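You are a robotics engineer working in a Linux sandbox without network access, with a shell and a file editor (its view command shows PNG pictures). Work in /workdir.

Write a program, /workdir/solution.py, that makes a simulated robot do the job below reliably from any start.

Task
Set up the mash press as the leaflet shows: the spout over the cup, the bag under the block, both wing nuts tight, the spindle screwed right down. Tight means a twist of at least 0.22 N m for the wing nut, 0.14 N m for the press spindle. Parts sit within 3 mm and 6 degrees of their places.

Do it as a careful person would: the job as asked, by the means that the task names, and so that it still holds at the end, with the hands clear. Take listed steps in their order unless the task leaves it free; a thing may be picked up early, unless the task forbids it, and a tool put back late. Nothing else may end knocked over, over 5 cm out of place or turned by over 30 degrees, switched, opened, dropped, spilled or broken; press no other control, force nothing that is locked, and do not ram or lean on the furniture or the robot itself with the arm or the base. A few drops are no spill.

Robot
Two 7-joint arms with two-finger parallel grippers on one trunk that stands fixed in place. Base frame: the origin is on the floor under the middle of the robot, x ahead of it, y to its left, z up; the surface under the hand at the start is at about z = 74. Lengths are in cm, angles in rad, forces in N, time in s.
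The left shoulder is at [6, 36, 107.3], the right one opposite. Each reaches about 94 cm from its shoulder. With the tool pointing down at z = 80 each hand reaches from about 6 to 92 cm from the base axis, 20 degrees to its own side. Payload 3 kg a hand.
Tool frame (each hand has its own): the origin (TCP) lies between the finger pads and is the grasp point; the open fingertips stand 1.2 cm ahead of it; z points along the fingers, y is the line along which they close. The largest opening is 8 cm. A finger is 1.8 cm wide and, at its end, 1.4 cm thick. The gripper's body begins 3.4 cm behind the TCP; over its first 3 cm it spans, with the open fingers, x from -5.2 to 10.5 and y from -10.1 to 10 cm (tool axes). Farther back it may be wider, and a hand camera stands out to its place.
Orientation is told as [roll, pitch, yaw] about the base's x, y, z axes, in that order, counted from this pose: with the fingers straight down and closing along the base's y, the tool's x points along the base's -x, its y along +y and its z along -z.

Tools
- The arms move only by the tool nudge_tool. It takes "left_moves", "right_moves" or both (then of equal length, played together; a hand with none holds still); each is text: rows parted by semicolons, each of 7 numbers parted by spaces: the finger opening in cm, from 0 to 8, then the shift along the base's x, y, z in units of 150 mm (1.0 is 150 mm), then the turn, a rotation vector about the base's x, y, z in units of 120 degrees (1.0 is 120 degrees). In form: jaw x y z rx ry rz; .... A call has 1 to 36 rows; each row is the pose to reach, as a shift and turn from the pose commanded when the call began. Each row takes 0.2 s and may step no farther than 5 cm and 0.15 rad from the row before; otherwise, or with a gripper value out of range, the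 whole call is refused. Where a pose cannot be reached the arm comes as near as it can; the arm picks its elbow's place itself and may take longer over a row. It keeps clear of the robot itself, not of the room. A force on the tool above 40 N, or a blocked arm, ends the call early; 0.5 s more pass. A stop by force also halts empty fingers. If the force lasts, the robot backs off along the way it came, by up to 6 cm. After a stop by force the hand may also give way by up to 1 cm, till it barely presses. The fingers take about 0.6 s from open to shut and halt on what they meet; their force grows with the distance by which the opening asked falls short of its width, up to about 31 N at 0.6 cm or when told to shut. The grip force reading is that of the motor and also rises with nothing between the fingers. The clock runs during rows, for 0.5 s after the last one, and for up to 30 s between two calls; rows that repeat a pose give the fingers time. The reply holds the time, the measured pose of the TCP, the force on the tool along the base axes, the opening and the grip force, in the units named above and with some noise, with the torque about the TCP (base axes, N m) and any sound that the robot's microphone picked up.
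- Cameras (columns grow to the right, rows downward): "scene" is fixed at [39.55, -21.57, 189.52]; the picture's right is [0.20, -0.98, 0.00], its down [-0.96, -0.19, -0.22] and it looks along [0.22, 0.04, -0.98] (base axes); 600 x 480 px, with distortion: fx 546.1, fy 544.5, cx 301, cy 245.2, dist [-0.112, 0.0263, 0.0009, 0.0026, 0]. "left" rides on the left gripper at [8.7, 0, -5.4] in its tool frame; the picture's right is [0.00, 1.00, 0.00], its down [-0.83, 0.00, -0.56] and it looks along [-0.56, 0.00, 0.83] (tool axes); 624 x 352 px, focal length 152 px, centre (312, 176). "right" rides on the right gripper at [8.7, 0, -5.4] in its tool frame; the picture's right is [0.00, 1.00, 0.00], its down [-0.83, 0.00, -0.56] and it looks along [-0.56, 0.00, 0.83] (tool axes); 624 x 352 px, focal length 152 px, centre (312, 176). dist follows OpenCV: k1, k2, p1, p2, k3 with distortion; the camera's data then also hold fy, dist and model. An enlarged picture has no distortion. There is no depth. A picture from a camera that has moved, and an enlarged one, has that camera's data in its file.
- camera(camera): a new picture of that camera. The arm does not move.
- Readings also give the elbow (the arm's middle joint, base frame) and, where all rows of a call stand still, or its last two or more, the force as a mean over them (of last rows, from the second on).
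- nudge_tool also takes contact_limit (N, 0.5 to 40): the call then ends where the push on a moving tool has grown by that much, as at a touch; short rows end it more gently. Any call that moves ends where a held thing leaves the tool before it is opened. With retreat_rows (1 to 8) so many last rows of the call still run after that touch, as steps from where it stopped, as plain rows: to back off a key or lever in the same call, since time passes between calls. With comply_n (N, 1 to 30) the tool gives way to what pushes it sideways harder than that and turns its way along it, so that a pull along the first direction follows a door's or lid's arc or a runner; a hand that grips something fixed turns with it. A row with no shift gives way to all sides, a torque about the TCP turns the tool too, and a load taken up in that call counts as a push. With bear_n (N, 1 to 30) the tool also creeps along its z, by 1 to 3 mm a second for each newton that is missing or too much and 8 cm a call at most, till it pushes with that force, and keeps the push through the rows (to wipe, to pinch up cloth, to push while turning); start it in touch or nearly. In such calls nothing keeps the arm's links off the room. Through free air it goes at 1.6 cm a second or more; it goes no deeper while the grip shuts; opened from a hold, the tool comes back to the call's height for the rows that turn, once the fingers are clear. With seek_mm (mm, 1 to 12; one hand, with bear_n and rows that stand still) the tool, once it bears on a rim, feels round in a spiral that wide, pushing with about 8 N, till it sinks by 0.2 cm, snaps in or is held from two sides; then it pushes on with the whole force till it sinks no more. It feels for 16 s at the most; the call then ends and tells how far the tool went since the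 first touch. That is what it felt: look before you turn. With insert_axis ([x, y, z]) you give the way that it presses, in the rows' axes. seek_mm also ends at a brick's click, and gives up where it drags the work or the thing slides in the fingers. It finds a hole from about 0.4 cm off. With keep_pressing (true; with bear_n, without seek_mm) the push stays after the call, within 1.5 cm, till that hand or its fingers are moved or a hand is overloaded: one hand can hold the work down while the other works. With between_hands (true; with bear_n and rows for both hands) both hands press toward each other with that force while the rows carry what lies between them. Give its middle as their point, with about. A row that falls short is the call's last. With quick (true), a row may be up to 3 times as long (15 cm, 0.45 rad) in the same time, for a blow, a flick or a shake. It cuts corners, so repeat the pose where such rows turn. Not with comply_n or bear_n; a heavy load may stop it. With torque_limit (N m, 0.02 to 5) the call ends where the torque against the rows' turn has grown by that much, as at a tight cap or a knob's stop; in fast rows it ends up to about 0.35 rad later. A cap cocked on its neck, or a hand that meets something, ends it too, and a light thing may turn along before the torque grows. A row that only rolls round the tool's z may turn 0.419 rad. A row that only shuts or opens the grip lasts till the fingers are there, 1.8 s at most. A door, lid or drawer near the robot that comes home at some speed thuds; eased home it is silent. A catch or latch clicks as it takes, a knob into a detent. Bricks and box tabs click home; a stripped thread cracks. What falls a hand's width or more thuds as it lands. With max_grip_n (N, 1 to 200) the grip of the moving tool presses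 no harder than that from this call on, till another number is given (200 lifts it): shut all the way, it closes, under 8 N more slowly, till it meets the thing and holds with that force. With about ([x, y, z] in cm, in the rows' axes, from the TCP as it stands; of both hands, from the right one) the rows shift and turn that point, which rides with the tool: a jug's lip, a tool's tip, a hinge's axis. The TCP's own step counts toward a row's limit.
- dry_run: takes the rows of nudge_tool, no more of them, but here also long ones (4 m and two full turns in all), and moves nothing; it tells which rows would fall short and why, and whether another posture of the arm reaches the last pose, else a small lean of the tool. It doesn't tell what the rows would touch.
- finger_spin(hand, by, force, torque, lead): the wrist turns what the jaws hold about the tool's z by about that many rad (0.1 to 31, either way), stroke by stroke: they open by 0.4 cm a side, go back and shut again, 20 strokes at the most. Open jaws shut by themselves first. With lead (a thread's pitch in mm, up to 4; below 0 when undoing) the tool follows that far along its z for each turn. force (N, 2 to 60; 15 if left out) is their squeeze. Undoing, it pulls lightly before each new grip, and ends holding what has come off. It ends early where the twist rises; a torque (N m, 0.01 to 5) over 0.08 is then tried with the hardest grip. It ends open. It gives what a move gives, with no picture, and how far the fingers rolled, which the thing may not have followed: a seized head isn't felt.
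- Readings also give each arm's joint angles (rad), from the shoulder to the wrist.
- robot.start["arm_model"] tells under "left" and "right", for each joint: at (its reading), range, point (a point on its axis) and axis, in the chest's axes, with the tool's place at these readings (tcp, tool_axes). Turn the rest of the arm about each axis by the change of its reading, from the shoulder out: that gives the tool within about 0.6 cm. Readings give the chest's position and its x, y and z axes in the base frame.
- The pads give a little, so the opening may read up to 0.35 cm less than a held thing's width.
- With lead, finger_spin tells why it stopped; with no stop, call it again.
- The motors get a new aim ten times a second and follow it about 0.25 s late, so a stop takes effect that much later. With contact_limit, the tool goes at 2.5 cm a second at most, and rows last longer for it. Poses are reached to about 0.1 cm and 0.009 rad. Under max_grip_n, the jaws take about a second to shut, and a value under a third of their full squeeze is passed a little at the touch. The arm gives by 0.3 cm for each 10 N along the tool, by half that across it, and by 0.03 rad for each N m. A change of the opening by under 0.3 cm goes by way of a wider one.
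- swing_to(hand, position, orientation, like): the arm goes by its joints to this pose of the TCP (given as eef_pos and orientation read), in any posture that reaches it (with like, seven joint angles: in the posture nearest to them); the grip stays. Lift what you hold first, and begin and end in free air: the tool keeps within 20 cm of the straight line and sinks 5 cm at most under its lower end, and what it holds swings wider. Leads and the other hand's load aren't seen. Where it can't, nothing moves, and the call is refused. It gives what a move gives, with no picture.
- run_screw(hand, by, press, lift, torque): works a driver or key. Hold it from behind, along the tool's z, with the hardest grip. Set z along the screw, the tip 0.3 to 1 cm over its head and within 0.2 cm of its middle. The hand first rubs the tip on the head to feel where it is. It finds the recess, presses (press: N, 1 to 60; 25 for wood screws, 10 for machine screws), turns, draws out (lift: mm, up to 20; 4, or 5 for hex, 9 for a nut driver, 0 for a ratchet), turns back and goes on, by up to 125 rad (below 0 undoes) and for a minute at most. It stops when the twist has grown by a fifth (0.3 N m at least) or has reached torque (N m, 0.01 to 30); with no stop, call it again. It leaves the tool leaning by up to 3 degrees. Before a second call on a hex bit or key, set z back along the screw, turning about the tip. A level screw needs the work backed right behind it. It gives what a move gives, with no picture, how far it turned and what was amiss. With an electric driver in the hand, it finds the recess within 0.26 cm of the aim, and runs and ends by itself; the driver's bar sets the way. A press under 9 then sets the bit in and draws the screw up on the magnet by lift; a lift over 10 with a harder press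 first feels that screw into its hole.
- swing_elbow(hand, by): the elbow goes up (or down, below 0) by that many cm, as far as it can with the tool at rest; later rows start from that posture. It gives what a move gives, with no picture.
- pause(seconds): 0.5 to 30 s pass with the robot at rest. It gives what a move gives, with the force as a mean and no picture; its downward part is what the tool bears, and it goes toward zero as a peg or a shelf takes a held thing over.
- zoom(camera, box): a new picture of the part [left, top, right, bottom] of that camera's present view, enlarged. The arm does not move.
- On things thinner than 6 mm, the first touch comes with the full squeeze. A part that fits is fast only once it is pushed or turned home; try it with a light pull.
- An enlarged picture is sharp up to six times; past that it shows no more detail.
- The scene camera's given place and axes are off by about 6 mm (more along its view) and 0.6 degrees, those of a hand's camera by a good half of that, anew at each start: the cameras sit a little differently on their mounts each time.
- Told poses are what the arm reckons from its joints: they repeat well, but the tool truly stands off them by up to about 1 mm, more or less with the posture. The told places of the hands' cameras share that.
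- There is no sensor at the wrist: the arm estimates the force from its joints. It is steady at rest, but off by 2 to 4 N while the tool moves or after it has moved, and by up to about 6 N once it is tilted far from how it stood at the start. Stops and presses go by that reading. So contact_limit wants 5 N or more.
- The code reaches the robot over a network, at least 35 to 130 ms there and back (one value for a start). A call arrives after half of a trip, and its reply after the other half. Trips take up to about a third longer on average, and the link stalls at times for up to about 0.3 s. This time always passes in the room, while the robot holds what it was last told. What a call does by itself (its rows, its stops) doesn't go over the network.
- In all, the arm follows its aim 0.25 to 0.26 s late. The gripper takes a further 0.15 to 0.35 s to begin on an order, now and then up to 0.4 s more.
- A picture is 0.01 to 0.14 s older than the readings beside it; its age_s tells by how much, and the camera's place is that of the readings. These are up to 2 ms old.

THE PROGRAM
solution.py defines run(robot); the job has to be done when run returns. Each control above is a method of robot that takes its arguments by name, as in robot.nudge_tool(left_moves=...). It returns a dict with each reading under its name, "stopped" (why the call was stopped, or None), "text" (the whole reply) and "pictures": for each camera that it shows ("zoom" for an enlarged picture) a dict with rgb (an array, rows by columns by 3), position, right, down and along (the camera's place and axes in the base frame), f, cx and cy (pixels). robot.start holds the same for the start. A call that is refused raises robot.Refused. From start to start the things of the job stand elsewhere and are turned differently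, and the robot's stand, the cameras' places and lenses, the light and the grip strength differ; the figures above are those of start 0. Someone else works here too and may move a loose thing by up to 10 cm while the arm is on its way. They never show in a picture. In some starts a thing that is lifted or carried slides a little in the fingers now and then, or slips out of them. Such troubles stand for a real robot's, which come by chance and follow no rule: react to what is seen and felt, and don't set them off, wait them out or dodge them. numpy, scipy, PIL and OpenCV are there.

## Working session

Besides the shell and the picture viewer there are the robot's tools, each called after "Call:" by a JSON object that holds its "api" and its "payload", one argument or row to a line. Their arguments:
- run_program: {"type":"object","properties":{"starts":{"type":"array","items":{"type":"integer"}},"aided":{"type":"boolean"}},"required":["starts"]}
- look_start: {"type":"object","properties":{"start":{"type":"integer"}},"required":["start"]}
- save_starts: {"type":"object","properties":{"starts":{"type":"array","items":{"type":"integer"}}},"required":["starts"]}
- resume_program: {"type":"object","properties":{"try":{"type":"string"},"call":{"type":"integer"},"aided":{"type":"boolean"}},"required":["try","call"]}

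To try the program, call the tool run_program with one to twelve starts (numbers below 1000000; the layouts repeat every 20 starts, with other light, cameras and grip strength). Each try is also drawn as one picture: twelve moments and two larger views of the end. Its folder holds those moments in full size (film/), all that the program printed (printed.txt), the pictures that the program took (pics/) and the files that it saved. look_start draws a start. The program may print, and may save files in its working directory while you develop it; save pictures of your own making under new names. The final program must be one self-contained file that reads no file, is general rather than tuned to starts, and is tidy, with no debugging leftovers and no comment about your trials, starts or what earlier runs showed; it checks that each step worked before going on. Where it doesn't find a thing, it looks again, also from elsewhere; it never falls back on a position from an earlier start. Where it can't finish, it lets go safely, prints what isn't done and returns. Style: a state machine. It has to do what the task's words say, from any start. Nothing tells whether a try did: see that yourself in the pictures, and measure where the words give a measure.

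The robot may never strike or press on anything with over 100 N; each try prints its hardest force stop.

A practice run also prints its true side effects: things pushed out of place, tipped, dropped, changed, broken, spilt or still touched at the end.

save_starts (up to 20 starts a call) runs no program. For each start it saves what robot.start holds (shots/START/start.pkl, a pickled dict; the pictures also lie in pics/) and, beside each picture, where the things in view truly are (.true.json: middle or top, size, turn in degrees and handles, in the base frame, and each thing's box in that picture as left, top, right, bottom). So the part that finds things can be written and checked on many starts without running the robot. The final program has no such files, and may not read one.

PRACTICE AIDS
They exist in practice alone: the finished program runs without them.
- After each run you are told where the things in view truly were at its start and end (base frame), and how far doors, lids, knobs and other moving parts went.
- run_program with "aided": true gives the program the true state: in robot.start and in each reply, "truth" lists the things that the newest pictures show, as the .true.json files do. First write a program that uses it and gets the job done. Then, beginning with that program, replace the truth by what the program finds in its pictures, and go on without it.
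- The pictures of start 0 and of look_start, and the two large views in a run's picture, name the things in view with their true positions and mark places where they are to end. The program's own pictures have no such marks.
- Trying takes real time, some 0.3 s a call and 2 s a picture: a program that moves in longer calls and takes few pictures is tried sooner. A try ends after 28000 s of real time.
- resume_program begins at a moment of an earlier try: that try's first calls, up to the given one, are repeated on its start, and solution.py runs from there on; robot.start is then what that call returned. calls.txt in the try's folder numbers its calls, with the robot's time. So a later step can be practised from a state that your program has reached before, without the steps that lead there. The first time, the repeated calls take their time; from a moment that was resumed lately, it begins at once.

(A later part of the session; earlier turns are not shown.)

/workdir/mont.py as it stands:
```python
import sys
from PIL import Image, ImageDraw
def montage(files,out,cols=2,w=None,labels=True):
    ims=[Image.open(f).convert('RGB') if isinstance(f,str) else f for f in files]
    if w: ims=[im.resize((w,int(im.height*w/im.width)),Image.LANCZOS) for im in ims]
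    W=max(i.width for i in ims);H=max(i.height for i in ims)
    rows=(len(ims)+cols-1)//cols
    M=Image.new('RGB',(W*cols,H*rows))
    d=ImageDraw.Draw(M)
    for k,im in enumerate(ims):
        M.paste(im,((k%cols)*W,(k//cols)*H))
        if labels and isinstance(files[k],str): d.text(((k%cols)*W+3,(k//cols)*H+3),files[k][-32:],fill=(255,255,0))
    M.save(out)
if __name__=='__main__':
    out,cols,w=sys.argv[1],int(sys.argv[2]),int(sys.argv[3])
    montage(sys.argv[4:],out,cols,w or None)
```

```bash
cd /workdir; cat src/00_head.py src/10_geometry.py src/20_shapes.py src/25_things.py
```

```text
"""Sets up the mash press: cup, pan, barrel, bag, block, beam, two wing nuts, spindle.

The hand cameras find the parts by colour and outline. The right hand builds the press; a part
that it cannot take directly is first set down nearer by either hand. Lengths are in cm, angles
in rad, forces in N, torques in N m. Poses are 4 x 4 matrices in the base frame.
"""
from dataclasses import dataclass, field, replace
from itertools import product

import cv2
import numpy as np
from scipy import ndimage
from scipy.spatial import cKDTree
from scipy.spatial.transform import Rotation

TABLE = 74.0
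PI = np.pi
UP = np.array([0.0, 0.0, 1.0])


# ------------------------------------------------------------------------------------ geometry

def pose(x=0.0, y=0.0, z=0.0, turn=(0.0, 0.0, 0.0)):
    """A pose from a place and a rotation vector."""
    matrix = np.eye(4)
    matrix[:3, :3] = cv2.Rodrigues(np.array(turn, float))[0]
    matrix[:3, 3] = x, y, z
    return matrix


def yawed(yaw, x=0.0, y=0.0, z=0.0):
    return pose(x, y, z, (0.0, 0.0, yaw))


def inverse(matrix):
    return np.linalg.inv(matrix)


def carry(matrix, points):
    return np.asarray(points) @ matrix[:3, :3].T + matrix[:3, 3]


def unit(vectors):
    return vectors / (np.linalg.norm(vectors, axis=-1, keepdims=True) + 1e-9)


def cross(a, b):
    return np.array([a[1] * b[2] - a[2] * b[1], a[2] * b[0] - a[0] * b[2], a[0] * b[1] - a[1] * b[0]])


def wrap(angle, period=2 * PI):
    return (angle + period / 2) % period - period / 2


def yaw_of(matrix):
    return np.arctan2(matrix[1, 0], matrix[0, 0])


def tilt_of(matrix):
    return np.arccos(np.clip(matrix[2, 2], -1, 1))


FINGERS_DOWN = np.diag([-1.0, 1.0, -1.0, 1.0])


def stance_at(x, y, z, yaw=0.0, pitch=0.0):
    """A stance is a tool pose as (x, y, z, yaw, lean about x, lean about y).

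    Its yaw is not wrapped, as the wrist is not. A pitch leans it about the line of closing.
    """
    return np.array([x, y, z, yaw, -pitch * np.sin(yaw), pitch * np.cos(yaw)])


def tool_pose(stance):
    return pose(*stance[:3], (*stance[4:], 0.0)) @ yawed(stance[3]) @ FINGERS_DOWN


def stance_of(tool, near_yaw):
    """The stance of a tool pose, with the yaw that lies nearest to near_yaw."""
    turned = tool @ FINGERS_DOWN
    yaw = np.arctan2(turned[1, 0] - turned[0, 1], turned[0, 0] + turned[1, 1])
    lean = unit(np.array([-turned[1, 2], turned[0, 2]])) * tilt_of(turned)
    return np.array([*tool[:3, 3], near_yaw + wrap(yaw - near_yaw), *lean])


def lean_of(stance):
    return np.hypot(*stance[4:])


def between(stances, step, turn):
    """Stances along straight lines through the given ones, at most step and turn apart."""
    rows = []
    for start, goal in zip(stances, stances[1:]):
        change = goal - start
        count = max(np.linalg.norm(change[:3]) / step, (abs(change[3]) + lean_of(change)) / turn, 1)
        rows += [start + change * share for share in spaced(0, 1, 1 / count)[1:]]
    return rows


def shifted(stance, x=0.0, y=0.0, z=0.0, yaw=0.0):
    return stance + (x, y, z, yaw, 0.0, 0.0)


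def spaced(low, high, step):
    return np.linspace(low, high, max(2, int(np.ceil(abs(high - low) / step - 1e-6)) + 1))


def centred(low, high, step):
    """Middles of equal pieces of a stretch, none longer than step."""
    ends = spaced(low, high, step)
    return (ends[1:] + ends[:-1]) / 2


# -------------------------------------------------------------------------------------- shapes

SKIN = 0.004


class Prism:
    """A convex polygon, its corners counter-clockwise, drawn out along the z of its frame."""

    def __init__(self, corners, zs, colour=None, frame=np.eye(4)):
        corners = np.array(corners, float)
        middle = (corners.min(axis=0) + corners.max(axis=0)) / 2
        self.frame = frame @ pose(*middle, np.mean(zs))
        self.corners = corners - middle
        self.half = np.r_[self.corners.max(axis=0), np.ptp(zs) / 2]
        self.sides = np.roll(corners, -1, axis=0) - corners
        outward = unit(self.sides)[:, ::-1] * (1, -1)
        self.normals = np.vstack([np.c_[outward, np.zeros(len(corners))], UP, -UP])
        self.offsets = np.r_[(outward * self.corners).sum(axis=1), self.half[2], self.half[2]]
        self.colour = colour

    def distance(self, points):
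        return (self.normals @ points.T - self.offsets[:, None]).max(axis=0)

    def blocks(self, starts, ways):
        """Which of the stretches from starts to starts + ways pass through it."""
        rates = self.normals @ ways.T + 1e-9
        shares = (self.offsets[:, None] - SKIN - self.normals @ starts.T) / rates
        return (np.where(rates < 0, shares, 0).max(axis=0).clip(min=0)
                < np.where(rates > 0, shares, 1).min(axis=0).clip(max=1))

    def outline(self, eye, step):
        """Points on the edges, and the directions in which the edges run."""
        rise = 2 * self.half[2] * UP
        for corner, side in zip(self.corners, self.sides):
            low, side = np.r_[corner, -self.half[2]], np.r_[side, 0.0]
            for start, way in ((low, side), (low + rise, side), (low, rise)):
                shares = centred(0, 1, step / np.linalg.norm(way))
                yield start + shares[:, None] * way, np.tile(way, (len(shares), 1))

    def skin(self, step):
        xs, ys, zs = (centred(-half, half, step) for half in self.half)
        ends = np.array(list(product(xs, ys, (-self.half[2], self.half[2]))))
        yield ends[self.distance(ends) < SKIN]
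        for corner, side in zip(self.corners, self.sides):
            shares = centred(0, 1, step / np.linalg.norm(side))
            yield np.array([[*(corner + share * side), z] for share, z in product(shares, zs)])


def box(xs, ys, zs, colour=None):
    (x0, x1), (y0, y1) = xs, ys
    return Prism([(x0, y0), (x1, y0), (x1, y1), (x0, y1)], zs, colour)


class Tube:
    """A cylinder or cone along the z of its frame; hollow if it has a wall."""

    def __init__(self, radii, zs, colour=None, frame=np.eye(4), wall=None):
        self.frame = frame @ pose(z=np.mean(zs))
        self.radii = np.resize(radii, 2).astype(float)
        self.half = np.array([self.radii.max(), self.radii.max(), np.ptp(zs) / 2])
        self.slope = (self.radii[1] - self.radii[0]) / np.ptp(zs)
        self.colour, self.wall = colour, wall

    def radius(self, z):
        return np.interp(z, (-self.half[2], self.half[2]), self.radii)

    def distance(self, points):
        radial = np.hypot(points[:, 0], points[:, 1]) - self.radius(points[:, 2])
        if self.wall:
            radial = np.abs(radial + self.wall / 2) - self.wall / 2
        return np.maximum(radial, np.abs(points[:, 2]) - self.half[2])

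    def passage(self, starts, ways, inset):
        """Where the stretches enter and leave the endless cone, taken thinner by inset."""
        radius = self.radii.mean() - inset + self.slope * starts[:, 2]
        growth = self.slope * ways[:, 2]
        a = np.maximum(ways[:, 0] ** 2 + ways[:, 1] ** 2 - growth ** 2, 1e-6)
        b = starts[:, 0] * ways[:, 0] + starts[:, 1] * ways[:, 1] - radius * growth
        c = starts[:, 0] ** 2 + starts[:, 1] ** 2 - radius ** 2
        root = np.sqrt(np.maximum(b * b - a * c, 0))
        return (-b - root) / a, (-b + root) / a

    def blocks(self, starts, ways):
        rates = ways[:, 2] + 1e-9
        middle, spread = -starts[:, 2] / rates, (self.half[2] - SKIN) / np.abs(rates)
        enter, leave = self.passage(starts, ways, SKIN)
        first = np.maximum(middle - spread, enter).clip(min=0)
        last = np.minimum(middle + spread, leave).clip(max=1)
        if not self.wall:
            return first < last
        enter, leave = self.passage(starts, ways, self.wall - SKIN)
        return (first < last) & ((first < enter) | (last > leave))

    @staticmethod
    def circle(radius, z, step):
        angles = centred(0, 2 * PI, min(step / radius, 0.7))
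        cos, sin = np.cos(angles), np.sin(angles)
        return np.c_[radius * cos, radius * sin, z + 0 * cos], np.c_[-sin, cos, 0 * cos]

    def outline(self, eye, step):
        low, high = -self.half[2], self.half[2]
        for z, inset in product((low, high), {0, self.wall or 0}):
            yield self.circle(self.radius(z) - inset, z, step)
        cosine = (self.radii.mean() + self.slope * eye[2]) / np.hypot(*eye[:2])
        if abs(cosine) < 1:
            zs = centred(low, high, step)
            for angle in np.arctan2(eye[1], eye[0]) + np.arccos(cosine) * np.array([-1, 1]):
                out = np.array([np.cos(angle), np.sin(angle), 0.0])
                yield (self.radius(zs)[:, None] * out + zs[:, None] * UP,
                       np.tile(self.slope * out + UP, (len(zs), 1)))

    def skin(self, step):
        low, high = -self.half[2], self.half[2]
        for z, inset in product(centred(low, high, step), {0, self.wall or 0}):
            yield self.circle(self.radius(z) - inset, z, step)[0]
        for z in (low, high):
            for inset in centred(0, self.wall or self.radius(z), step):
                yield self.circle(self.radius(z) - inset, z, step)[0]


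def placed(pieces, place=np.eye(4)):
    """Solids: pieces with the frames that they have where their thing stands."""
    return [(piece, place @ piece.frame) for piece in pieces]


def distance(solids, points):
    """Signed distance of the points from the nearest solid; a little short off its corners."""
    flat = points.reshape(-1, 3)
    nearest = np.full(len(flat), 99.0)
    for piece, frame in solids:
        nearest = np.minimum(nearest, piece.distance((flat - frame[:3, 3]) @ frame[:3, :3]))
    return nearest.reshape(points.shape[:-1])


def hidden(solids, points, eye):
    """Which points the solids hide from the eye."""
    blocked = np.zeros(len(points), bool)
    for piece, frame in solids:
        starts = (points - frame[:3, 3]) @ frame[:3, :3]
        blocked |= piece.blocks(starts, (eye - points) @ frame[:3, :3])
    return blocked


def outline(solids, eye, step):
    """Points on the edges and contours of the solids, and the directions in which these run."""
    points, ways = [], []
    for piece, frame in solids:
        for run, along in piece.outline((eye - frame[:3, 3]) @ frame[:3, :3], step):
            points.append(carry(frame, run))
            ways.append(unit(along) @ frame[:3, :3].T)
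    return np.concatenate(points), np.concatenate(ways)


def skin(pieces, step):
    """Points on a thing's surface, with the colour of each."""
    runs = [(carry(piece.frame, run), piece.colour) for piece in pieces for run in piece.skin(step)]
    points = np.concatenate([run for run, _ in runs])
    colours = np.concatenate([[colour] * len(run) for run, colour in runs])
    outer = distance(placed(pieces), points) > -SKIN
    return points[outer], colours[outer]


# -------------------------------------------------------------------------------------- things
# Each thing has its origin at the middle of its foot and stands as it does in the finished
# press, whose cup lies towards -x and whose posts stand along y.

BED = 4.5
SHOULDER = 16.0
STUD_TIP = 19.55
POST = 7.8
RING = -10.0

PRESS = [
    box((-6.4, 6.4), (-10.0, 10.0), (0.6, BED), "walnut"),
    box((-6.4, 6.4), (-12.1, 12.1), (0.0, 0.6), "walnut"),
    box((-13.5, -6.4), (-3.9, 3.9), (0.0, 0.6), "walnut"),
    Tube(2.7, (0.6, 1.1), None, pose(RING), wall=0.45),
    *[Tube(0.35, (BED, 5.2), None, pose(x, y)) for x, y in product((-4.2, 4.2), repeat=2)],
    *[Tube(0.8, (BED, SHOULDER), None, pose(y=y)) for y in (-POST, POST)],
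    *[Tube(0.4, (SHOULDER, STUD_TIP), None, pose(y=y)) for y in (-POST, POST)],
]
CUP = [Tube((2.1, 2.4), (0.0, 3.6), "blue", wall=0.2), Tube(2.0, (0.0, 0.25), "blue")]
PAN = [
    Tube(5.5, (0.0, 1.75), "white", wall=0.45),
    Tube(5.5, (1.75, 2.0), "navy", wall=0.45),
    Tube(5.1, (0.0, 0.3), "white"),
    Tube(2.86, (0.3, 1.0), "white"),
    Tube(0.55, (5.4, 8.9), "white", pose(z=0.83, turn=(0, -PI / 2, 0))),
]
BARREL = [Tube(3.5, (0.0, 6.6), "steel", wall=0.3)]
BAG = [Tube((2.35, 2.85), (0.0, 0.9), "cream"), Tube(2.85, (0.9, 3.9), "cream"),
       Tube((2.85, 2.55), (3.9, 5.1), "cream")]
BLOCK = [Tube(3.1, (0.0, 2.2), "pine"), Tube(1.4, (2.2, 3.6), "brass")]
BEAM = [
    box((-1.8, 1.8), (-9.8, 9.8), (0.0, 2.0), "pine"),
    Tube(1.5, (2.0, 2.8), "brass", wall=0.8),
    *[Tube(0.45, (2.0, 2.01), None, pose(y=y)) for y in (-POST, POST)],
]
WING = [(0.75, 0.2), (1.35, 0.45), (2.1, 1.7), (1.95, 2.35), (1.35, 2.35), (0.75, 1.2)]
NUT = [
    Tube(0.95, (0.0, 1.2), "brass", wall=0.5),
    *[Prism(WING, (-0.18, 0.18), "brass", yawed(yaw) @ pose(turn=(PI / 2, 0, 0))) for yaw in (0, PI)],
]
SPINDLE = [Tube(0.5, (0.1, 3.2), "steel"), Tube(0.58, (3.2, 8.42), "steel"),
           Tube(2.37, (8.42, 9.98), "red")]

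LEAFLET = [Prism([(0.0, 0.0), (15.2, 0.0), (15.2, 26.4)], (-21.0, 21.0), "paper",
                 pose(turn=(PI / 2, 0, 0)))]
HOLDER = [box((-3.5, 3.5), (-3.5, 3.5), (0.0, 3.6), "pine")]
STONES = [[Tube(5.2, (0.0, 2.6), colour, wall=2.2), Tube(1.1, (0.0, 5.0))]
          for colour in ("chalk", "clay")]


def gripper(opening):
    """The hand in its tool frame: two fingers of three pieces each, then its body and camera."""
    finger = (0.0, 1.4, (-0.5, 1.2)), (0.2, 2.1, (-1.6, -0.5)), (0.8, 2.6, (-3.4, -1.6))
    return [
        *[box((-0.9, 0.9), sorted(side * (opening / 2 + y) for y in (inner, outer)), zs)
          for side, (inner, outer, zs) in product((-1, 1), finger)],
        box((-2.2, 2.2), (-10.2, 10.2), (-6.0, -3.4)),
        box((-3.2, 3.2), (-10.2, 10.2), (-10.4, -6.0)),
        box((-5.2, -2.9), (-1.6, 1.6), (-8.2, -3.8)),
        box((3.2, 9.0), (-1.3, 1.3), (-10.4, -7.0)),
        box((7.0, 10.9), (-1.3, 1.3), (-8.1, -4.5)),
    ]


@dataclass(eq=False)
class Hold:
    """A way to grip a thing: the pads close along the x of this frame, at its origin."""
    frame: np.ndarray
    width: float
    opening: float
    force: float = 200.0
    seats: bool = True          # whether the thing can go to its seat in this hold
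    skews: tuple = (0.0,)       # turns of the fingers that the thing follows as they shut

    def __post_init__(self):
        self.gripper = gripper(self.opening)


def all_round(height, *figures):
    return [Hold(yawed(yaw, z=height), *figures) for yaw in np.arange(12) * PI / 12]


@dataclass
class Kind:
    """A kind of thing: its shape, what it is found by and how it is held."""
    pieces: list
    mark: object                # a piece whose colour stands out
    period: float = 0.0         # the turn about its z within which it is looked for; 0 if round
    holds: list = ()
    rests: tuple = (np.eye(4),)  # the ways in which it can lie on the table

    def __post_init__(self):
        self.size = max(2 * piece.half.max() for piece in self.pieces)
        self.skin, self.colours = skin(self.pieces, min(self.size / 9, 1.2))
        self.cloud = np.concatenate([skin(self.pieces, 0.6)[0],
                                     outline(placed(self.pieces), np.full(3, 99.0), 0.4)[0]])
        self.marked = [self.mark, *(piece for piece in self.pieces if piece.colour == self.mark.colour)]
        step = max(self.size / 14, 0.25)
        runs = map(spaced, self.skin.min(axis=0) - 1, self.skin.max(axis=0) + 1, [step] * 3)
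        around = np.array(list(product(*runs)))
        gaps = distance(placed(self.marked), around)
        self.halo = around[(gaps > 0.35) & (gaps < 0.35 + step)]


def lying(pieces, tilt, spin=0.0):
    """The pose of a thing that rests on the table, tipped over about x by tilt."""
    tipped = pose(turn=(tilt, 0, 0)) @ yawed(spin)
    return pose(z=-carry(tipped, skin(pieces, 0.1)[0])[:, 2].min()) @ tipped


KINDS = {
    "press": Kind(PRESS, box((-6.4, 6.4), (-10.0, 10.0), (BED - 0.6, BED), "walnut"), 2 * PI),
    "leaflet": Kind(LEAFLET, box((0.0, 1.2), (-21.0, 21.0), (0.0, 1.0), "paper"), 0.4),
    "new stone": Kind(STONES[0], STONES[0][0]),
    "old stone": Kind(STONES[1], STONES[1][0]),
    "holder": Kind(HOLDER, HOLDER[0], PI / 2),
    "cup": Kind(CUP, Tube(2.2, (2.0, 3.6), "blue"), 0, all_round(2.7, 4.64, 6.4, 12)),
    "pan": Kind(PAN, PAN[1], 2 * PI, all_round(1.75, 6.1, 6.7)),
    "barrel": Kind(BARREL, Tube(3.0, (6.0, 6.6), "dark"), 0, all_round(5.6, 7.0, 8.0)),
    "bag": Kind(BAG, Tube(2.7, (4.0, 5.2), "cream"), 0, all_round(4.4, 5.6, 7.6, 6)),
    "block": Kind(BLOCK, Tube(3.1, (1.6, 2.2), "pine"), 0,
                  all_round(3.65, 2.73, 4.5) + all_round(1.9, 6.15, 7.6, 200, False)),
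    "beam": Kind(BEAM, BEAM[0], PI, [
        Hold(pose(z=1.6), 3.57, 5.4),
        *[Hold(pose(y=y, z=1.6), 3.57, 5.4, seats=False) for y in (-3.5, 3.5)]]),
    "nut": Kind(NUT, Tube(0.95, (0.6, 1.4), "brass"), PI, [
        Hold(yawed(PI / 2, z=1.5), 1.8, 3.8),
        *[Hold(yawed(PI / 2 + yaw, z=1.5), 1.8, 4.4, seats=False) for yaw in (-0.4, 0.4)],
        Hold(pose(z=2.0), 4.15, 5.8, seats=False, skews=(0.0, -0.15, 0.15))]),
    "spindle": Kind(SPINDLE, SPINDLE[2], 2 * PI, [
        Hold(pose(z=9.2), 4.55, 6.8),
        *[Hold(pose(z=z), 1.25, 3.6, seats=False, skews=(0.0, -0.3, 0.3, -0.55, 0.55))
          for z in (4.2, 6.2)]],
        (pose(z=0.63, turn=(np.radians(80), 0, 0)),)),
}
```

```bash
cd /workdir; cat src/30_view.py src/40_arm.py
```

```text
# -------------------------------------------------------------------------------------- vision

# Redness, yellowness and lightness against the table's grey: usual values and their spread.
COLOURS = {
    "blue": ((-0.65, -0.40, -0.5), (0.30, 0.16, 0.9)),
    "navy": ((-0.05, -0.22, -0.2), (0.07, 0.09, 0.6)),
    "red": ((0.90, 0.03, -0.5), (0.28, 0.12, 0.9)),
    "brass": ((0.26, 0.90, -0.3), (0.12, 0.30, 0.9)),
    "pine": ((0.20, 0.33, -0.1), (0.06, 0.09, 0.7)),
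    "walnut": ((0.30, 0.17, -0.5), (0.10, 0.08, 0.6)),
    "cream": ((0.05, 0.14, 0.1), (0.04, 0.045, 0.45)),
    "white": ((0.01, 0.02, 0.35), (0.05, 0.06, 0.35)),
    "steel": ((0.00, -0.01, -0.5), (0.05, 0.06, 0.6)),
    "dark": ((0.00, -0.01, -1.3), (0.07, 0.07, 0.45)),
    "paper": ((0.01, 0.005, 0.42), (0.04, 0.04, 0.14)),
    "chalk": ((0.04, 0.075, 0.38), (0.035, 0.04, 0.17)),
    "clay": ((0.20, 0.18, -0.1), (0.05, 0.05, 0.5)),
}


def sample(image, pixels):
    """Values of an image between its pixels; 0 outside."""
    flat = pixels.reshape(-1, 2).astype(np.float32).clip(-1e4, 1e4)
    padded = np.resize(flat, (len(flat) // 1024 + 1, 1024, 2))
    values = cv2.remap(image, padded, None, cv2.INTER_LINEAR).reshape(-1, *image.shape[2:])
    return values[:len(flat)].reshape(*pixels.shape[:-1], *image.shape[2:])


class View:
    """One picture of a hand camera."""

    def __init__(self, picture, hand):
        self.hand, self.tool = hand, hand.tool
        self.fingers = placed(gripper(hand.width)[:7], self.tool)
        self.rgb = picture["rgb"].astype(np.float32)
        self.focal = picture["f"]
        self.centre = np.array([picture["cx"], picture["cy"]]) - 0.5
        axes = np.array([picture[name] for name in ("right", "down", "along")]).T
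        self.told = pose(*picture["position"], Rotation.from_matrix(axes).as_rotvec())
        self.cache = {}

    @property
    def camera(self):
        return self.told @ self.hand.mount

    def project(self, points, camera=None):
        camera = self.camera if camera is None else camera
        local = (points - camera[:3, 3]) @ camera[:3, :3]
        return self.centre + self.focal * local[..., :2] / np.maximum(local[..., 2:], 0.01)

    def scale(self, point):
        """Pixels for each cm at that point."""
        return self.focal / max((point - self.camera[:3, 3]) @ self.camera[:3, 2], 1.0)

    def sees(self, points, screens=()):
        pixels = self.project(points)
        inside = np.all((pixels > 3) & (pixels < np.array(self.rgb.shape[1::-1]) - 4), axis=-1)
        inside[inside] = ~hidden([*screens, *self.fingers], points[inside], self.camera[:3, 3])
        return inside

    def likeness(self, colour):
        """How well each pixel fits the colour, from 0 to 1."""
        if "tones" not in self.cache:
            logs = np.log(cv2.GaussianBlur(self.rgb, (0, 0), 0.8) / self.hand.white + 0.05)
            tones = logs @ np.array([[1, 0, 1 / 3], [-1, 1, 1 / 3], [0, -1, 1 / 3]])
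            self.cache["tones"] = np.minimum(tones, (9.0, 9.0, 0.45))
        if colour not in self.cache:
            usual, spread = COLOURS[colour]
            misfit = (((self.cache["tones"] - usual) / spread) ** 2).sum(axis=-1)
            self.cache[colour] = np.exp(-(misfit / 4) ** 2).astype(np.float32)
        return self.cache[colour]

    def contrast(self, pixels, normals, blur):
        """How strongly the picture changes across, and not along, lines with these normals."""
        blur = round(blur * 2) / 2
        if blur not in self.cache:
            smooth = cv2.GaussianBlur(self.rgb, (0, 0), blur * 0.9)
            level = cv2.GaussianBlur(self.rgb.mean(axis=2), (0, 0), 5 * blur) + 25
            dy, dx = np.array(np.gradient(smooth, axis=(0, 1))) * (blur / level)[..., None]
            self.cache[blur] = np.dstack([(dx * dx - dy * dy).mean(2), (2 * dx * dy).mean(2)])
        tensor = sample(self.cache[blur], pixels)
        x, y = normals[..., 0], normals[..., 1]
        return np.sqrt(np.maximum(tensor[..., 0] * (x * x - y * y) + tensor[..., 1] * 2 * x * y, 0))


def sureness(contrast):
    return contrast ** 2 / (contrast ** 2 + 0.025 ** 2)


class Trace:
    """The outline that a thing would have in a view, and the edges found near it."""

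    def __init__(self, view, kind, place, screens):
        self.view = view
        solids = placed(kind.pieces, place)
        self.scale = view.scale((place @ kind.mark.frame)[:3, 3])
        self.blur = max(1.0, 0.035 * self.scale)
        points, ways = outline(solids, view.camera[:3, 3], kind.size / 28)
        seen = view.sees(points, [*solids, *screens])
        points, ways = points[seen], ways[seen]
        self.points = carry(inverse(place), points)
        self.pixels = view.project(points)
        self.normals = unit(view.project(points + 0.01 * ways) - self.pixels)[:, ::-1] * (1, -1)

    def agreement(self, shifts=np.zeros((1, 2)), blur=1.0):
        """The share of the outline that lies on edges, for each shift of it in the picture."""
        pixels = self.pixels + shifts[:, None]
        return sureness(self.view.contrast(pixels, self.normals, blur * self.blur)).mean(axis=1)

    def slide(self, slack):
        """Shifts the whole outline by up to slack cm to where it fits best."""
        for blur in (2.0, 1.0):
            run = spaced(-slack * self.scale, slack * self.scale, blur * self.blur)
            shifts = np.array(list(product(run, run)))
            self.pixels = self.pixels + shifts[np.argmax(self.agreement(shifts, blur))]
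            slack = 2.5 * self.blur / self.scale

    def snap(self, reach):
        """Moves each point to the clearest edge within reach cm across the outline."""
        reach = max(reach * self.scale, 1.8 * self.blur)
        run = spaced(-reach, reach, self.blur / 2)
        pixels = self.pixels[:, None] + run[:, None] * self.normals[:, None]
        profile = self.view.contrast(pixels, self.normals[:, None], self.blur)
        before, middle, after = profile[:, :-2], profile[:, 1:-1], profile[:, 2:]
        merit = np.where((middle >= before) & (middle > after), middle, 0)
        best = np.argmax(merit * np.exp(-(run[1:-1] / reach) ** 2), axis=1)[:, None]
        before, middle, after, merit = (np.take_along_axis(values, best, 1)[:, 0]
                                        for values in (before, middle, after, merit))
        between = (after - before) / np.maximum(4 * middle - 2 * before - 2 * after, 1e-9)
        across = run[1:-1][best[:, 0]] + between.clip(-0.5, 0.5) * (run[1] - run[0])
        self.pixels = self.pixels + across[:, None] * self.normals
        self.weights = sureness(merit)

    def misfit(self, place, mount):
        pixels = self.view.project(carry(place, self.points), self.view.told @ mount)
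        return ((pixels - self.pixels) * self.normals).sum(axis=1) / self.blur


def traces(views, kind, place, screens):
    found = [Trace(view, kind, place, screens) for view in views]
    return [trace for trace in found if len(trace.points) >= 12]


ON_TABLE = (3.0, 3.0, 0.0, 0.0, 0.0, 1.0)


def refine(views, kind, start, screens=(), slack=0.5, play=ON_TABLE, frame=None, mount_of=None):
    """Fits a thing's outline to the pictures and returns its pose.

    play tells how far it may shift along and turn about the axes of frame. With mount_of, the
    seat of that hand's camera is fitted along with it.
    """
    frame = pose(*start[:3, 3]) if frame is None else frame
    spread = np.r_[play, np.array([0.4, 0.4, 0.4, 0.008, 0.008, 0.008]) * bool(mount_of)]
    free = np.flatnonzero(spread)
    values = np.zeros(12)
    if mount_of:
        values[6:] = *mount_of.mount[:3, 3], *cv2.Rodrigues(mount_of.mount[:3, :3])[0][:, 0]
    held = inverse(frame) @ start

    def place_at(values):
        return frame @ pose(*values[:3], values[3:6]) @ held

    def misfits(values):
        place, mount = place_at(values), pose(*values[6:9], values[9:])
        return np.concatenate([
            trace.misfit(place, mount if trace.view.hand is mount_of else trace.view.hand.mount)
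            for trace in found])

    for reach in (0.3, 0.2, 0.1, 0.1):
        found = traces(views, kind, place_at(values), screens)
        if not found:
            break
        for trace in found:
            if slack:
                trace.slide(slack)
            trace.snap(reach)
        slack = 0
        trust = np.concatenate([trace.weights * 60 / (len(trace.points) + 40) for trace in found])
        for softness in (3.0, 1.5, 0.7):
            misfit = misfits(values)
            slopes = np.array([(misfits(values + 1e-4 * np.eye(12)[k]) - misfit) / 1e-4 for k in free])
            weighted = slopes * trust / (1 + (misfit / (softness + 3 * np.median(abs(misfit)))) ** 2)
            prior = 1 / spread[free] ** 2
            values[free] -= np.linalg.solve(weighted @ slopes.T + np.diag(prior),
                                            weighted @ misfit + prior * values[free])
        if mount_of:
            mount_of.mount = pose(*values[6:9], values[9:])
    return place_at(values)


def colour_match(views, kind, place, screens=()):
    """The share of a thing's visible surface that has its colours, each colour counting alike."""
    points = carry(place, kind.skin)
    solids = [*placed(kind.pieces, place), *screens]
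    shares = {colour: [] for colour in kind.colours if colour}
    for view in views:
        seen, pixels = view.sees(points, solids), view.project(points)
        for colour, values in shares.items():
            values.extend(sample(view.likeness(colour), pixels[seen & (kind.colours == colour)]))
    return np.mean([np.mean(values) for values in shares.values() if values] or [0.0])


def spill(views, kind, place, screens):
    """How much of a thing's marking colour shows just outside its outline."""
    points, values = carry(place, kind.halo), [0.0]
    for view in views:
        eye = view.camera[:3, 3]
        beside = ~hidden(placed(kind.marked, place), eye + 4 * (points - eye), eye)
        pixels = view.project(points[beside & view.sees(points, screens)])
        values.extend(sample(view.likeness(kind.mark.colour), pixels))
    return np.mean(values)


def edge_match(views, kind, place, screens, slack=0.0):
    """The share of a thing's outline that lies on edges, if it may be off by slack cm."""
    shares, counts = [0.0], [1]
    for trace in traces(views, kind, place, screens):
        run = np.unique(np.linspace(-slack, slack, 5)) * trace.scale
        shares.append(trace.agreement(np.array(list(product(run, run)))).max())
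        counts.append(len(trace.points))
    return np.average(shares, weights=counts)


def belief(views, kind, place, screens=()):
    """How well a thing at this place explains the pictures, from 0 to 1."""
    scene = views, kind, place, screens
    return np.sqrt(edge_match(*scene) * colour_match(*scene)) * (1 - spill(*scene))


CELL = 0.4
GRID = np.stack(np.meshgrid(np.arange(26, 110, CELL), np.arange(-104, 44, CELL), indexing="ij"), -1)


def from_above(views, colour, height, screens=()):
    """For each view: how the colour lies in the plane at that height; NaN where it is unseen."""
    points = np.dstack([GRID, np.full(GRID.shape[:2], TABLE + height)]).reshape(-1, 3)
    maps = []
    for view in views:
        values = sample(view.likeness(colour), view.project(points))
        maps.append(np.where(view.sees(points), values, np.nan).reshape(GRID.shape[:2]))
    taken = distance(screens, points).reshape(GRID.shape[:2]) < 0.3
    return np.where(taken, np.nan, maps)


def turns(kind, rest):
    """The poses that a thing can have when it rests so with its mark over the origin."""
    middle = (rest @ kind.mark.frame)[:3, 3]
    period = kind.period if tilt_of(rest) < 0.1 else 2 * PI
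    yaws = centred(-period / 2, period / 2, min(0.2, 1.2 / kind.size)) if period else [0.0]
    return [yawed(yaw) @ pose(*-middle[:2]) @ rest for yaw in yaws]


def guesses(views, kind, rest, screens):
    """Lists of poses, one for each spot where the kind's mark shows on the table."""
    height = (rest @ kind.mark.frame)[2, 3]
    maps = from_above(views, kind.mark.colour, height, screens)
    shown = (np.nansum(maps, axis=0) + 0.03) / (np.isfinite(maps).sum(axis=0) + 0.3)
    count = int(np.linalg.norm(kind.mark.half) / CELL) + 5
    run = np.arange(-count, count + 1) * CELL
    patch = np.stack(np.meshgrid(run, run, [height], indexing="ij"), -1)[:, :, 0]
    places, merits = turns(kind, rest), []
    for place in places:
        gap = distance(placed([kind.mark], place), patch)
        inside, around = gap < 0.1, (gap < 1.7) & (distance(placed(kind.marked, place), patch) > 0.7)
        kernel = inside / inside.sum() - 0.7 * around / around.sum()
        merits.append(cv2.filter2D(shown, -1, kernel, borderType=cv2.BORDER_CONSTANT))
    merits = np.array(merits)
    best = merits.max(axis=0)
    peaks = (best == ndimage.maximum_filter(best, count)) & (best > max(0.08, 0.3 * best.max()))
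    for i, j in sorted(np.argwhere(peaks), key=lambda cell: -best[tuple(cell)])[:6]:
        yield [pose(*GRID[i, j], TABLE) @ place
               for place, merit in zip(places, merits[:, i, j]) if merit > 0.8 * best[i, j]]


def search(views, kind, screens=(), rests=None):
    """Where such a thing may lie on the table: (belief, pose) pairs, the best first."""
    results = []
    for rest in kind.rests if rests is None else rests:
        for places in guesses(views, kind, rest, screens):
            spot = (places[0] @ kind.mark.frame)[:3, 3]
            near = sorted((view for view in views if view.sees(spot[None], screens)[0]),
                          key=lambda view: -view.scale(spot))[:4]
            if colour_match(near, kind, places[0], screens) < 0.15:
                continue
            for slack in (0.45, 0.0):
                place = max(places, key=lambda place: edge_match(near[:3], kind, place, (), slack)
                            * (colour_match(near[:3], kind, place) + 0.3))
                place = refine(near, kind, place, screens, slack * (1 + 0.1 * kind.size))
                shift = pose(*(place @ kind.mark.frame)[:2, 3] - (places[0] @ kind.mark.frame)[:2, 3])
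                places = [place] + [shift @ other for other in places]
            results.append((belief(near, kind, place, screens), place))
    return sorted(results, key=lambda result: -result[0])


def table_grey(views):
    """The colour in which a hand's camera shows the table."""
    points = np.array(list(product(range(40, 82), range(-50, 20), [TABLE])))
    return np.median(np.concatenate(
        [sample(view.rgb, view.project(points[view.sees(points)])) for view in views]), axis=0)


# ---------------------------------------------------------------------------------------- arms

UPPER_ARM, FOREARM, FOREARM_KINK = 32.66, 39.28, 0.211
WRIST_BACK, WRIST_ASIDE, WRIST_MIDDLE = 20.7, 8.8, 0.785


class Link:
    """The robot and its newest readings."""

    def __init__(self, robot):
        self.robot, self.reply = robot, robot.start

    def call(self, control, **arguments):
        self.reply = getattr(self.robot, control)(**arguments)
        return self.reply


class Hand:
    """One arm with its gripper and camera."""

    def __init__(self, link, side):
        self.link, self.side = link, side
        self.sign = 1 if side == "right" else -1
        start = link.robot.start
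        self.shoulder = np.add(start["arm_model"][side]["point"][0], start["chest position"])
        self.jaw = min(8.0, self.width)
        self.mount = np.eye(4)
        self.white = None
        self.lens = View(start["pictures"][side], self)

    def reading(self, name):
        return np.array(self.link.reply[f"{self.side}_{name}"], float)

    @property
    def width(self):
        return float(self.reading("gripper_width"))

    @property
    def tool(self):
        turn = Rotation.from_euler("xyz", self.reading("orientation")).as_rotvec()
        return pose(*self.reading("eef_pos"), turn) @ FINGERS_DOWN

    @property
    def stance(self):
        tool = self.tool
        return stance_of(tool, self.bearing(tool) - self.sign * self.reading("joint angles")[6])

    def bearing(self, tool):
        return np.arctan2(*(tool[:3, 3] - self.shoulder)[1::-1])

    def stance_for(self, tool):
        """The stance of a tool pose whose yaw lies well within the wrist's range."""
        return stance_of(tool, self.bearing(tool) + WRIST_MIDDLE * self.sign)

    def posture(self, stance):
        """With the elbow up: the joints' ease (below 0: out of range), and points along the arm."""
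        tool = tool_pose(stance)
        fingers = tool[:3, 2]
        back = tool[:3, 3] - WRIST_BACK * fingers
        hinge = unit(cross(UP, back - self.shoulder))
        for _ in range(4):
            outward = unit(cross(fingers, hinge))
            wrist = back - WRIST_ASIDE * outward
            reach = np.linalg.norm(wrist - self.shoulder)
            ahead = (wrist - self.shoulder) / reach
            left = unit(cross(UP, ahead))
            cosine = (FOREARM ** 2 + reach ** 2 - UPPER_ARM ** 2) / (2 * FOREARM * reach)
            dip = np.arccos(min(cosine, 1.0)) + FOREARM_KINK
            forearm = np.cos(dip) * ahead - np.sin(dip) * cross(ahead, left)
            normal = cross(forearm, fingers)
            hinge = unit(0.3 * hinge + 0.7 * unit(normal * np.sign(normal @ left) + 0.02 * left))
        twist = np.arccos(min(hinge @ left, 1.0))
        bend = np.arctan2(normal @ hinge, forearm @ fingers)
        roll = stance[3] - self.bearing(tool)
        roll += wrap(np.arctan2(-tool[:3, 0] @ hinge, -tool[:3, 0] @ outward) - roll)
        ease = min((UPPER_ARM + FOREARM - reach) / 6, (reach - 23) / 8, bend + 0.4, 1.1 - twist,
                   2.75 - abs(roll - WRIST_MIDDLE * self.sign))
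        links = [wrist - length * forearm + 3 * hinge for length in (0, 8, 16, 24)]
        return ease, np.array([back + 6 * fingers, back, wrist, *links])

    def play(self, stances, jaws=None, **options):
        """Sends the stances as rows, in as many calls as it takes; tells why it stopped early."""
        jaws = jaws or [self.jaw] * len(stances)
        for first in range(0, len(stances), 36):
            start, rows = self.tool, []
            for stance, jaw in zip(stances[first:first + 36], jaws[first:first + 36]):
                goal = tool_pose(stance)
                turn = Rotation.from_matrix(goal[:3, :3] @ start[:3, :3].T).as_rotvec()
                row = [jaw, *(goal - start)[:3, 3] / 15.0, *turn / np.radians(120)]
                rows.append(" ".join(f"{value:.5f}" for value in row))
                self.jaw = jaw
            reply = self.link.call("nudge_tool", **{f"{self.side}_moves": ";".join(rows)}, **options)
            if reply["stopped"]:
                return reply["stopped"]
        return None

    def move(self, *stances, step=4.0, **options):
        """Goes through the stances in straight lines."""
        return self.play(between([self.stance, *stances], step, 0.13) + [stances[-1]], **options)

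    def is_at(self, stance, within=0.3):
        error = self.stance - stance
        return np.linalg.norm(error[:3]) < within and np.abs(error[3:]).max() < 0.04

    def set_jaw(self, jaw, **options):
        self.play([self.stance] * 2, [jaw] * 2, **options)

    def look(self, points=None):
        """A picture, enlarged so that it just holds the points; without points, a wide one."""
        size = np.array(self.lens.rgb.shape[1::-1])
        middle, share = size * (0.5, 0.3125), 0.625
        if points is not None:
            pixels = self.lens.project(carry(self.lens.tool @ inverse(self.tool), points)).clip(0, size)
            low, high = pixels.min(axis=0), pixels.max(axis=0)
            share = np.clip(((high - low + 24) / size).max(), 0.25, 1.0)
            middle = ((low + high) / 2).clip(size * share / 2, size * (1 - share / 2))
        corners = np.rint([middle - size * share / 2, middle + size * share / 2])
        reply = self.link.robot.zoom(camera=self.side, box=[int(value) for value in corners.ravel()])
        return View(reply["pictures"]["zoom"], self)
```

```bash
cd /workdir; cat src/50_scene.py src/60_plan.py; cat devlib.py t_world.py; cat solution.py
```

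```text
# --------------------------------------------------------------------------------------- scene

SURE = 0.5


@dataclass(eq=False)
class Thing:
    """Something on the table. A part of the press also has a seat, in the press's frame."""
    name: str
    seat: np.ndarray = None
    drop: float = 0.0           # it is let go this far above its seat
    place: np.ndarray = None
    done: bool = False
    tries: int = 0
    failures: list = field(default_factory=list)    # tool poses that came to nothing

    @property
    def kind(self):
        return KINDS[self.name]


class Scene:
    """All that is known to stand on the table."""

    def __init__(self):
        self.press = Thing("press")
        self.parts = [
            Thing("cup", pose(RING, z=0.6)),
            Thing("pan", pose(z=BED)),
            Thing("barrel", pose(z=4.9)),
            Thing("bag", pose(z=5.4), drop=3.0),
            Thing("block", pose(z=10.6)),
            Thing("beam", pose(z=SHOULDER)),
            Thing("nut", pose(y=-POST, z=18.0), drop=0.7),
            Thing("nut", pose(y=POST, z=18.0), drop=0.7),
            Thing("spindle", pose(z=14.2), drop=1.2),
        ]
        others = [Thing(name) for name in ("leaflet", "leaflet", "new stone", "old stone", "holder")]
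        self.things = [self.press, *others, *self.parts]

    def known(self, but):
        return [thing for thing in self.things if thing is not but and thing.place is not None]

    def solids(self, but=None):
        return [solid for thing in self.known(but) for solid in placed(thing.kind.pieces, thing.place)]

    def cloud(self, but=None):
        return np.concatenate([carry(thing.place, thing.kind.cloud) for thing in self.known(but)])

    def find(self, thing, views):
        """Looks for the thing in the pictures, among all else that is known."""
        found = search(views, thing.kind, self.solids(but=thing))
        thing.place = found[0][1] if found and found[0][0] > SURE else None
        return thing.place is not None

    def find_all(self, views):
        """Large things go first, as they explain what would pass for small ones."""
        for thing in sorted(self.things, key=lambda thing: -thing.kind.size):
            if thing.place is None:
                self.find(thing, views)


# ------------------------------------------------------------------------------------ planning

PITCHES = (0.0, -0.2, 0.2, -0.4, 0.4, -0.6, 0.6, -0.75, 0.75)
FAR = 2.0
HOVER = 6.0
STAGING_COST = 1.0


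def gap_to(pieces, tool, points):
    """How near the points come to pieces that ride with the tool; FAR at the most."""
    local = (points - tool[:3, 3]) @ tool[:3, :3]
    local = local[(local[:, 2] > -10.4 - FAR) & (np.abs(local[:, 1]) < 10.2 + FAR)
                  & (np.abs(local[:, 0] - 2.85) < 8.05 + FAR) & (local[:, 2] < 1.2 + FAR)]
    return distance(placed(pieces), local).min(initial=FAR)


def lowest(pieces, tool):
    """The height above the table of the lowest corner of boxes that ride with the tool."""
    return min(tool[2] @ piece.frame[:, 3] - np.abs(tool[2, :3]) @ piece.half for piece in pieces) - TABLE


@dataclass
class Plan:
    """One pick and place: to the thing's seat, or to a better spot on the table."""
    hand: Hand
    hold: Hold
    grasp: np.ndarray           # the stance in which the thing is gripped
    held: np.ndarray            # the thing's pose in the tool frame once it is gripped
    cost: float
    release: np.ndarray = None  # the stance in which it is let go
    seats: bool = False


class Planner:
    """Chooses grasps and paths for one thing, keeping clear of all the others."""

    def __init__(self, scene, thing=None):
        self.scene, self.thing = scene, thing
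        self.points = scene.cloud(but=thing)
        self.tree = cKDTree(self.points)

    def room(self, hand, stance, pieces, load=None):
        """The joints' ease and the clearance of arm, hand and load (points in the tool frame)."""
        ease, links = hand.posture(stance)
        tool = tool_pose(stance)
        if ease < 0.03 or lowest(pieces, tool) < 0.15:
            return -1.0, -1.0
        girth = 6.5 + 3 * lean_of(stance)
        gaps = [gap_to(pieces, tool, self.points), links[:, 2].min() - TABLE - girth,
                self.tree.query(links, distance_upper_bound=girth + FAR)[0].min() - girth + 1]
        if load is not None:
            gaps.append(self.tree.query(carry(tool, load), distance_upper_bound=FAR)[0].min())
        return ease, min(gaps)

    def cost(self, hand, stance, hold):
        """The risk of a stance with open fingers; endless where it is out of the question."""
        ease, gap = self.room(hand, stance, hold.gripper)
        if gap < 0.12:
            return np.inf
        return (1.5 * max(0.5 - ease, 0) + 0.5 * max(1 / gap - 1 / 1.3, 0)
                + 0.02 * abs(stance[3] - hand.bearing(tool_pose(stance)) - 0.4 * hand.sign))

    def reaches(self, hands, place):
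        """Ways to grip the thing at this place, not yet checked, the plainest first."""
        plans = []
        for hold in self.thing.kind.holds:
            frame = place @ hold.frame
            if abs(frame[2, 0]) > 0.25:
                continue
            for skew, side, pitch in product(hold.skews, (-1, 1), PITCHES):
                tips = 0.25 + 1.2 * np.cos(pitch) + 0.9 * abs(np.sin(pitch))
                point = *frame[:2, 3], max(frame[2, 3], TABLE + tips)
                tool = tool_pose(stance_at(*point, yaw_of(frame) + side * PI / 2, pitch))
                turned = tool_pose(stance_at(*point, yaw_of(frame) + side * PI / 2 + skew, pitch))
                failed = sum(np.linalg.norm((turned - other)[:3] * (8, 8, 8, 1)) < 4
                             for other in self.thing.failures)
                cost = 0.8 * abs(pitch) + 0.8 * abs(skew) + 0.6 * failed
                plans += [Plan(hand, hold, hand.stance_for(turned), inverse(tool) @ place,
                               cost + 0.3 * (hand.sign < 0)) for hand in hands]
        return sorted(plans, key=lambda plan: plan.cost)

    def grasp_cost(self, plan):
        """The cost of a plan with the risk of its grasp added."""
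        own = carry(plan.held, self.thing.kind.cloud)
        cost = self.cost(plan.hand, plan.grasp, plan.hold)
        if np.isinf(cost) or gap_to(plan.hold.gripper, np.eye(4), own) < 0.1:
            return np.inf
        if plan.hand.posture(shifted(plan.grasp, z=HOVER))[0] < 0:
            return np.inf
        return plan.cost + cost

    def best_release(self, plan, places):
        """The cost and the stance of the best way to put the held thing at one of these places."""
        options = [(np.inf, None)]
        for place in places:
            stance = plan.hand.stance_for(place @ inverse(plan.held))
            if lean_of(stance) < 0.85 and plan.hand.posture(shifted(stance, z=HOVER))[0] > 0:
                options.append((self.cost(plan.hand, stance, plan.hold) + lean_of(stance), stance))
        return min(options, key=lambda option: option[0])

    def direct(self, hand, place, limit=np.inf):
        """The best plan that takes the thing from this place to its seat, if any is below limit."""
        seat = self.scene.press.place @ self.thing.seat @ pose(z=self.thing.drop)
        step = {"pan": 2 * PI, "beam": PI}.get(self.thing.name, PI / 16)
        seats = [seat @ yawed(yaw) for yaw in np.arange(0, 2 * PI, step)]
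        best, known = None, {}
        for plan in self.reaches([hand], place):
            if plan.hold.seats and plan.cost < limit and (cost := self.grasp_cost(plan)) < limit:
                key = (plan.held[:3, 2:] if len(seats) > 2 else plan.held).round(2).tobytes()
                if key not in known:
                    known[key] = self.best_release(plan, seats)
                if cost + known[key][0] < limit:
                    limit = cost + known[key][0]
                    best = replace(plan, cost=limit, release=known[key][1], seats=True)
        return best

    def spots(self, start):
        """Free spots on the table within easy reach of the right hand, the best first."""
        grid = np.array(list(product(range(44, 66, 2), range(-50, 14, 2))), float)
        free = cKDTree(self.points[:, :2]).query(grid)[0]
        merit = np.minimum(free, 13) - 0.06 * np.linalg.norm(grid - start, axis=1)
        merit -= 0.1 * np.abs(grid[:, 0] - 54)
        spots = []
        for spot in grid[np.argsort(-merit)][np.sort(-merit).argsort().argsort()]:
            if all(np.linalg.norm(spot - other) > 7 for other in spots):
                spots.append(spot)
        return spots[:5]

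    def staged(self, plan, right):
        """The plan with a spot on the table added, from which the right hand can go on."""
        kind, place = self.thing.kind, tool_pose(plan.grasp) @ plan.held
        middle = carry(place, kind.cloud).mean(axis=0)
        best = None
        for spot in self.spots(middle[:2]):
            moved = [yawed(yaw, *spot) @ pose(*-middle[:2]) @ place for yaw in np.arange(12) * PI / 6]
            moved = [other for other in moved
                     if self.tree.query(carry(other, kind.cloud), distance_upper_bound=FAR)[0].min() > 1.5]
            for places in [[other] for other in moved] if kind.period else [moved]:
                cost, release = self.best_release(plan, places)
                limit = (best.cost if best else np.inf) - plan.cost - cost
                onward = limit > 0 and self.direct(right, places[0], limit)
                if onward:
                    best = replace(plan, cost=plan.cost + cost + onward.cost, release=release)
            if best:
                return best
        return None

    def plan(self, hands):
        """The best next pick and place for the thing; None if there is none."""
        right, place = hands[0], self.thing.place
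        direct = self.direct(right, place)
        if direct and direct.cost < STAGING_COST + 0.6:
            return direct
        grasps = []
        for plan in self.reaches(hands, place):
            if len(grasps) < 3 or plan.cost < grasps[2].cost:
                grasps = sorted([*grasps, replace(plan, cost=self.grasp_cost(plan))],
                                key=lambda plan: plan.cost)
        for plan in grasps[:3]:
            staged = np.isfinite(plan.cost) and self.staged(plan, right)
            if staged:
                return direct if direct and direct.cost < staged.cost + STAGING_COST else staged
        return direct

    def path(self, hand, goal, held=None):
        """Stances that lead up, across and down to the goal, no higher than it takes."""
        start = hand.stance
        pieces = gripper(max(hand.jaw, hand.width))
        load = None if held is None else carry(held, self.thing.kind.skin)
        middle = np.r_[hand.shoulder[:2] + 56 * unit((start + goal)[:2] / 2 - hand.shoulder[:2]),
                       0.0, (start[3] + goal[3]) / 2, 0.0, 0.0]
        for stops, height in product(([start, goal], [start, middle, goal]), TABLE + np.arange(10, 39, 4)):
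            ways = [np.r_[stop[:2], max(stop[2], height), stop[3:]] for stop in stops]
            if all(self.passable(hand, stance, pieces, load) for stance in between(ways, 2.0, 0.2)):
                return [*ways, goal]
        return None

    def passable(self, hand, stance, pieces, load):
        tool = tool_pose(stance)
        bottom = lowest(pieces, tool) if load is None else carry(tool, load)[:, 2].min() - TABLE
        return bottom > 7.0 and self.room(hand, stance, pieces, load)[1] > 1.5


import pickle,glob,time,sys,os,types
from PIL import Image, ImageDraw
from mont import montage
for f in sorted(glob.glob('/workdir/src/*.py')): exec(compile(open(f).read(),f,'exec'))
np.set_printoptions(precision=2,suppress=True,linewidth=170)
STARTS=list(range(20))
def true_pose(t):
    n=t['name']; x,y,z=t['centre']; a=np.radians(t['yaw'])
    if n=='drip cup': return 'cup',yawed(0,x,y,z-1.8)
    if n=='perforated barrel': return 'barrel',yawed(0,x,y,z-3.3)
    if n=='cassava mash bag': return 'bag',yawed(a,x,y,z-2.6)
    if n=='pressing block': return 'block',yawed(0,x,y,z-1.8)
    if n=='cross beam': return 'beam',yawed(a-PI/2,x,y,z-1.4)
    if n=='wing nut': return 'nut',yawed(a,x,y,z-1.2)
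    if n=='drip pan': return 'pan',yawed(a+PI/2,x,y,z-1.0)@pose(1.7)
    if n=='press spindle': return 'spindle',yawed(a,x,y,z)@pose(turn=(np.radians(t['tilt']),0,0))@pose(z=-5)
    return n,yawed(a,x,y,z)
def load(run):
    L=pickle.load(open(f'/workdir/runs/{run}/log.pkl','rb'))
    H={s:types.SimpleNamespace(side=s,mount=np.eye(4),white=None) for s in('left','right')}; V=[];T={}
    for l in L:
        h=H[l['hand']]; h.tool=l['tool']; h.width=l['width']; v=View(l,h); v.log=l; V.append(v)
        for t in l.get('truth') or []: T[t['name'],tuple(t['centre'])]=true_pose(t)
    return H,V,list(T.values())
def draw(v,items,scale=1):
    im=Image.fromarray(v.rgb.astype(np.uint8)); im=im.resize((int(im.width*scale),int(im.height*scale)),Image.BICUBIC); d=ImageDraw.Draw(im)
    for kind,P,*rest in items:
        t=Trace(v,KINDS[kind] if isinstance(kind,str) else kind,P,rest[0] if rest else ())
        for u,w in (t.pixels+.5)*scale: d.rectangle((u-.5,w-.5,u+.5,w+.5),fill=(0,255,0))
    return im
def vec(P): return np.r_[P[:3,3],np.degrees(Rotation.from_matrix(P[:3,:3]).as_rotvec())]
def loadc(k):
    H,V,T=load(f'020_start{k}')
    for h in H.values(): h.white=table_grey([v for v in V if v.hand is h])
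    P,H['left'].mount,H['right'].mount=pickle.load(open(f'/workdir/tmp/cal{k}.pkl','rb'))
    return H,V,T,P
def crop(v,items,c,r,size=460):
    m=v.project(np.array(c,float)); rp=r*v.scale(np.array(c,float)); s=size/(2*rp)
    return draw(v,items,s).crop(tuple(int(x*s) for x in (*(m-rp),*(m+rp))))
def fake_link(k=0):
    st=pickle.load(open(f'/workdir/shots/{k}/start.pkl','rb'))
    return Link(types.SimpleNamespace(start=st))
from devlib import *
for k in eval(sys.argv[1]):
    H,V,T=load(f'020_start{k}'); t0=time.time()
    for h in H.values(): h.white=table_grey([v for v in V if v.hand is h])
    R=[v for v in V if v.hand is H['right']]; Lf=[v for v in V if v.hand is H['left']]
    S=Scene(); S.find(S.press,R); K=S.press.kind
    P=S.press.place=refine(R,K,S.press.place,slack=0.8,mount_of=H['right']); refine(Lf,K,P,slack=0.8,play=(0,)*6,mount_of=H['left'])
    pickle.dump((P,H['left'].mount,H['right'].mount),open(f'tmp/cal{k}.pkl','wb'))
    S.find_all(V); line=f'{k}: {vec(P)[[0,1,5]]}'
    for t in S.things[1:]:
        c=[q for m,q in T if m=={'new stone':'new millstone','old stone':'cracked millstone','holder':'spindle holder'}.get(t.name,t.name)]
        if t.place is None: line+=f' {t.name} NONE'
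        elif t.name=='leaflet': line+=f' leaf({t.place[0,3]:.0f},{t.place[1,3]:.0f})'
        else:
            m=np.array([0,0,5. if t.name=='spindle' else 0]); e=min(np.linalg.norm((carry(q,m)-carry(t.place,m))[:2]) for q in c)
            if e>0.28: line+=f' {t.name} err {e:.1f}'
    print(line,f'{time.time()-t0:.0f}s',flush=True)
    pickle.dump([t.place for t in S.things],open(f'tmp/world{k}.pkl','wb'))
import pickle
for f in ('00_head','10_geometry','40_arm'): exec(open(f'/workdir/src/{f}.py').read())
SURVEY={'left':[(50,14,106,0,0,0.25),(72,8,106,-0.3,0,0.0),(64,14,106,-1.57,0,0.1),(66,10,106,-3.0,0,0.2)],
 'right':[(50,-32,106,0,0,0.25),(76,-46,106,0,0,0),(74,-18,106,0.3,0,0.1),(64,-28,106,1.57,0,0),(72,-38,106,3.0,0,0.15),(62,-22,106,-1.3,0,0)]}
PARK={'left':(34,48,112,0,0,0),'right':(34,-52,112,0,0,0)}
def run(robot):
    link=Link(robot); H={s:Hand(link,s) for s in('left','right')}; log=[]
    H['right'].move(np.array(PARK['right'],float))
    for s in ('left','right'):
        h=H[s]
        for st in SURVEY[s]:
            stop=h.move(np.array(st,float),step=4.8)
            r=robot.zoom(camera=s,box=[117,0,507,220])
            log.append(dict(r['pictures']['zoom'],hand=s,tool=h.tool,width=h.width,truth=r.get('truth'),q=h.reading('joint angles'),elbow=h.reading('elbow')))
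            if stop or np.abs(h.stance-st).max()>0.3: print(s,st,stop,h.stance)
        if s=='left': h.move(np.array(PARK[s],float),step=4.8)
    pickle.dump(log,open('log.pkl','wb'))
```

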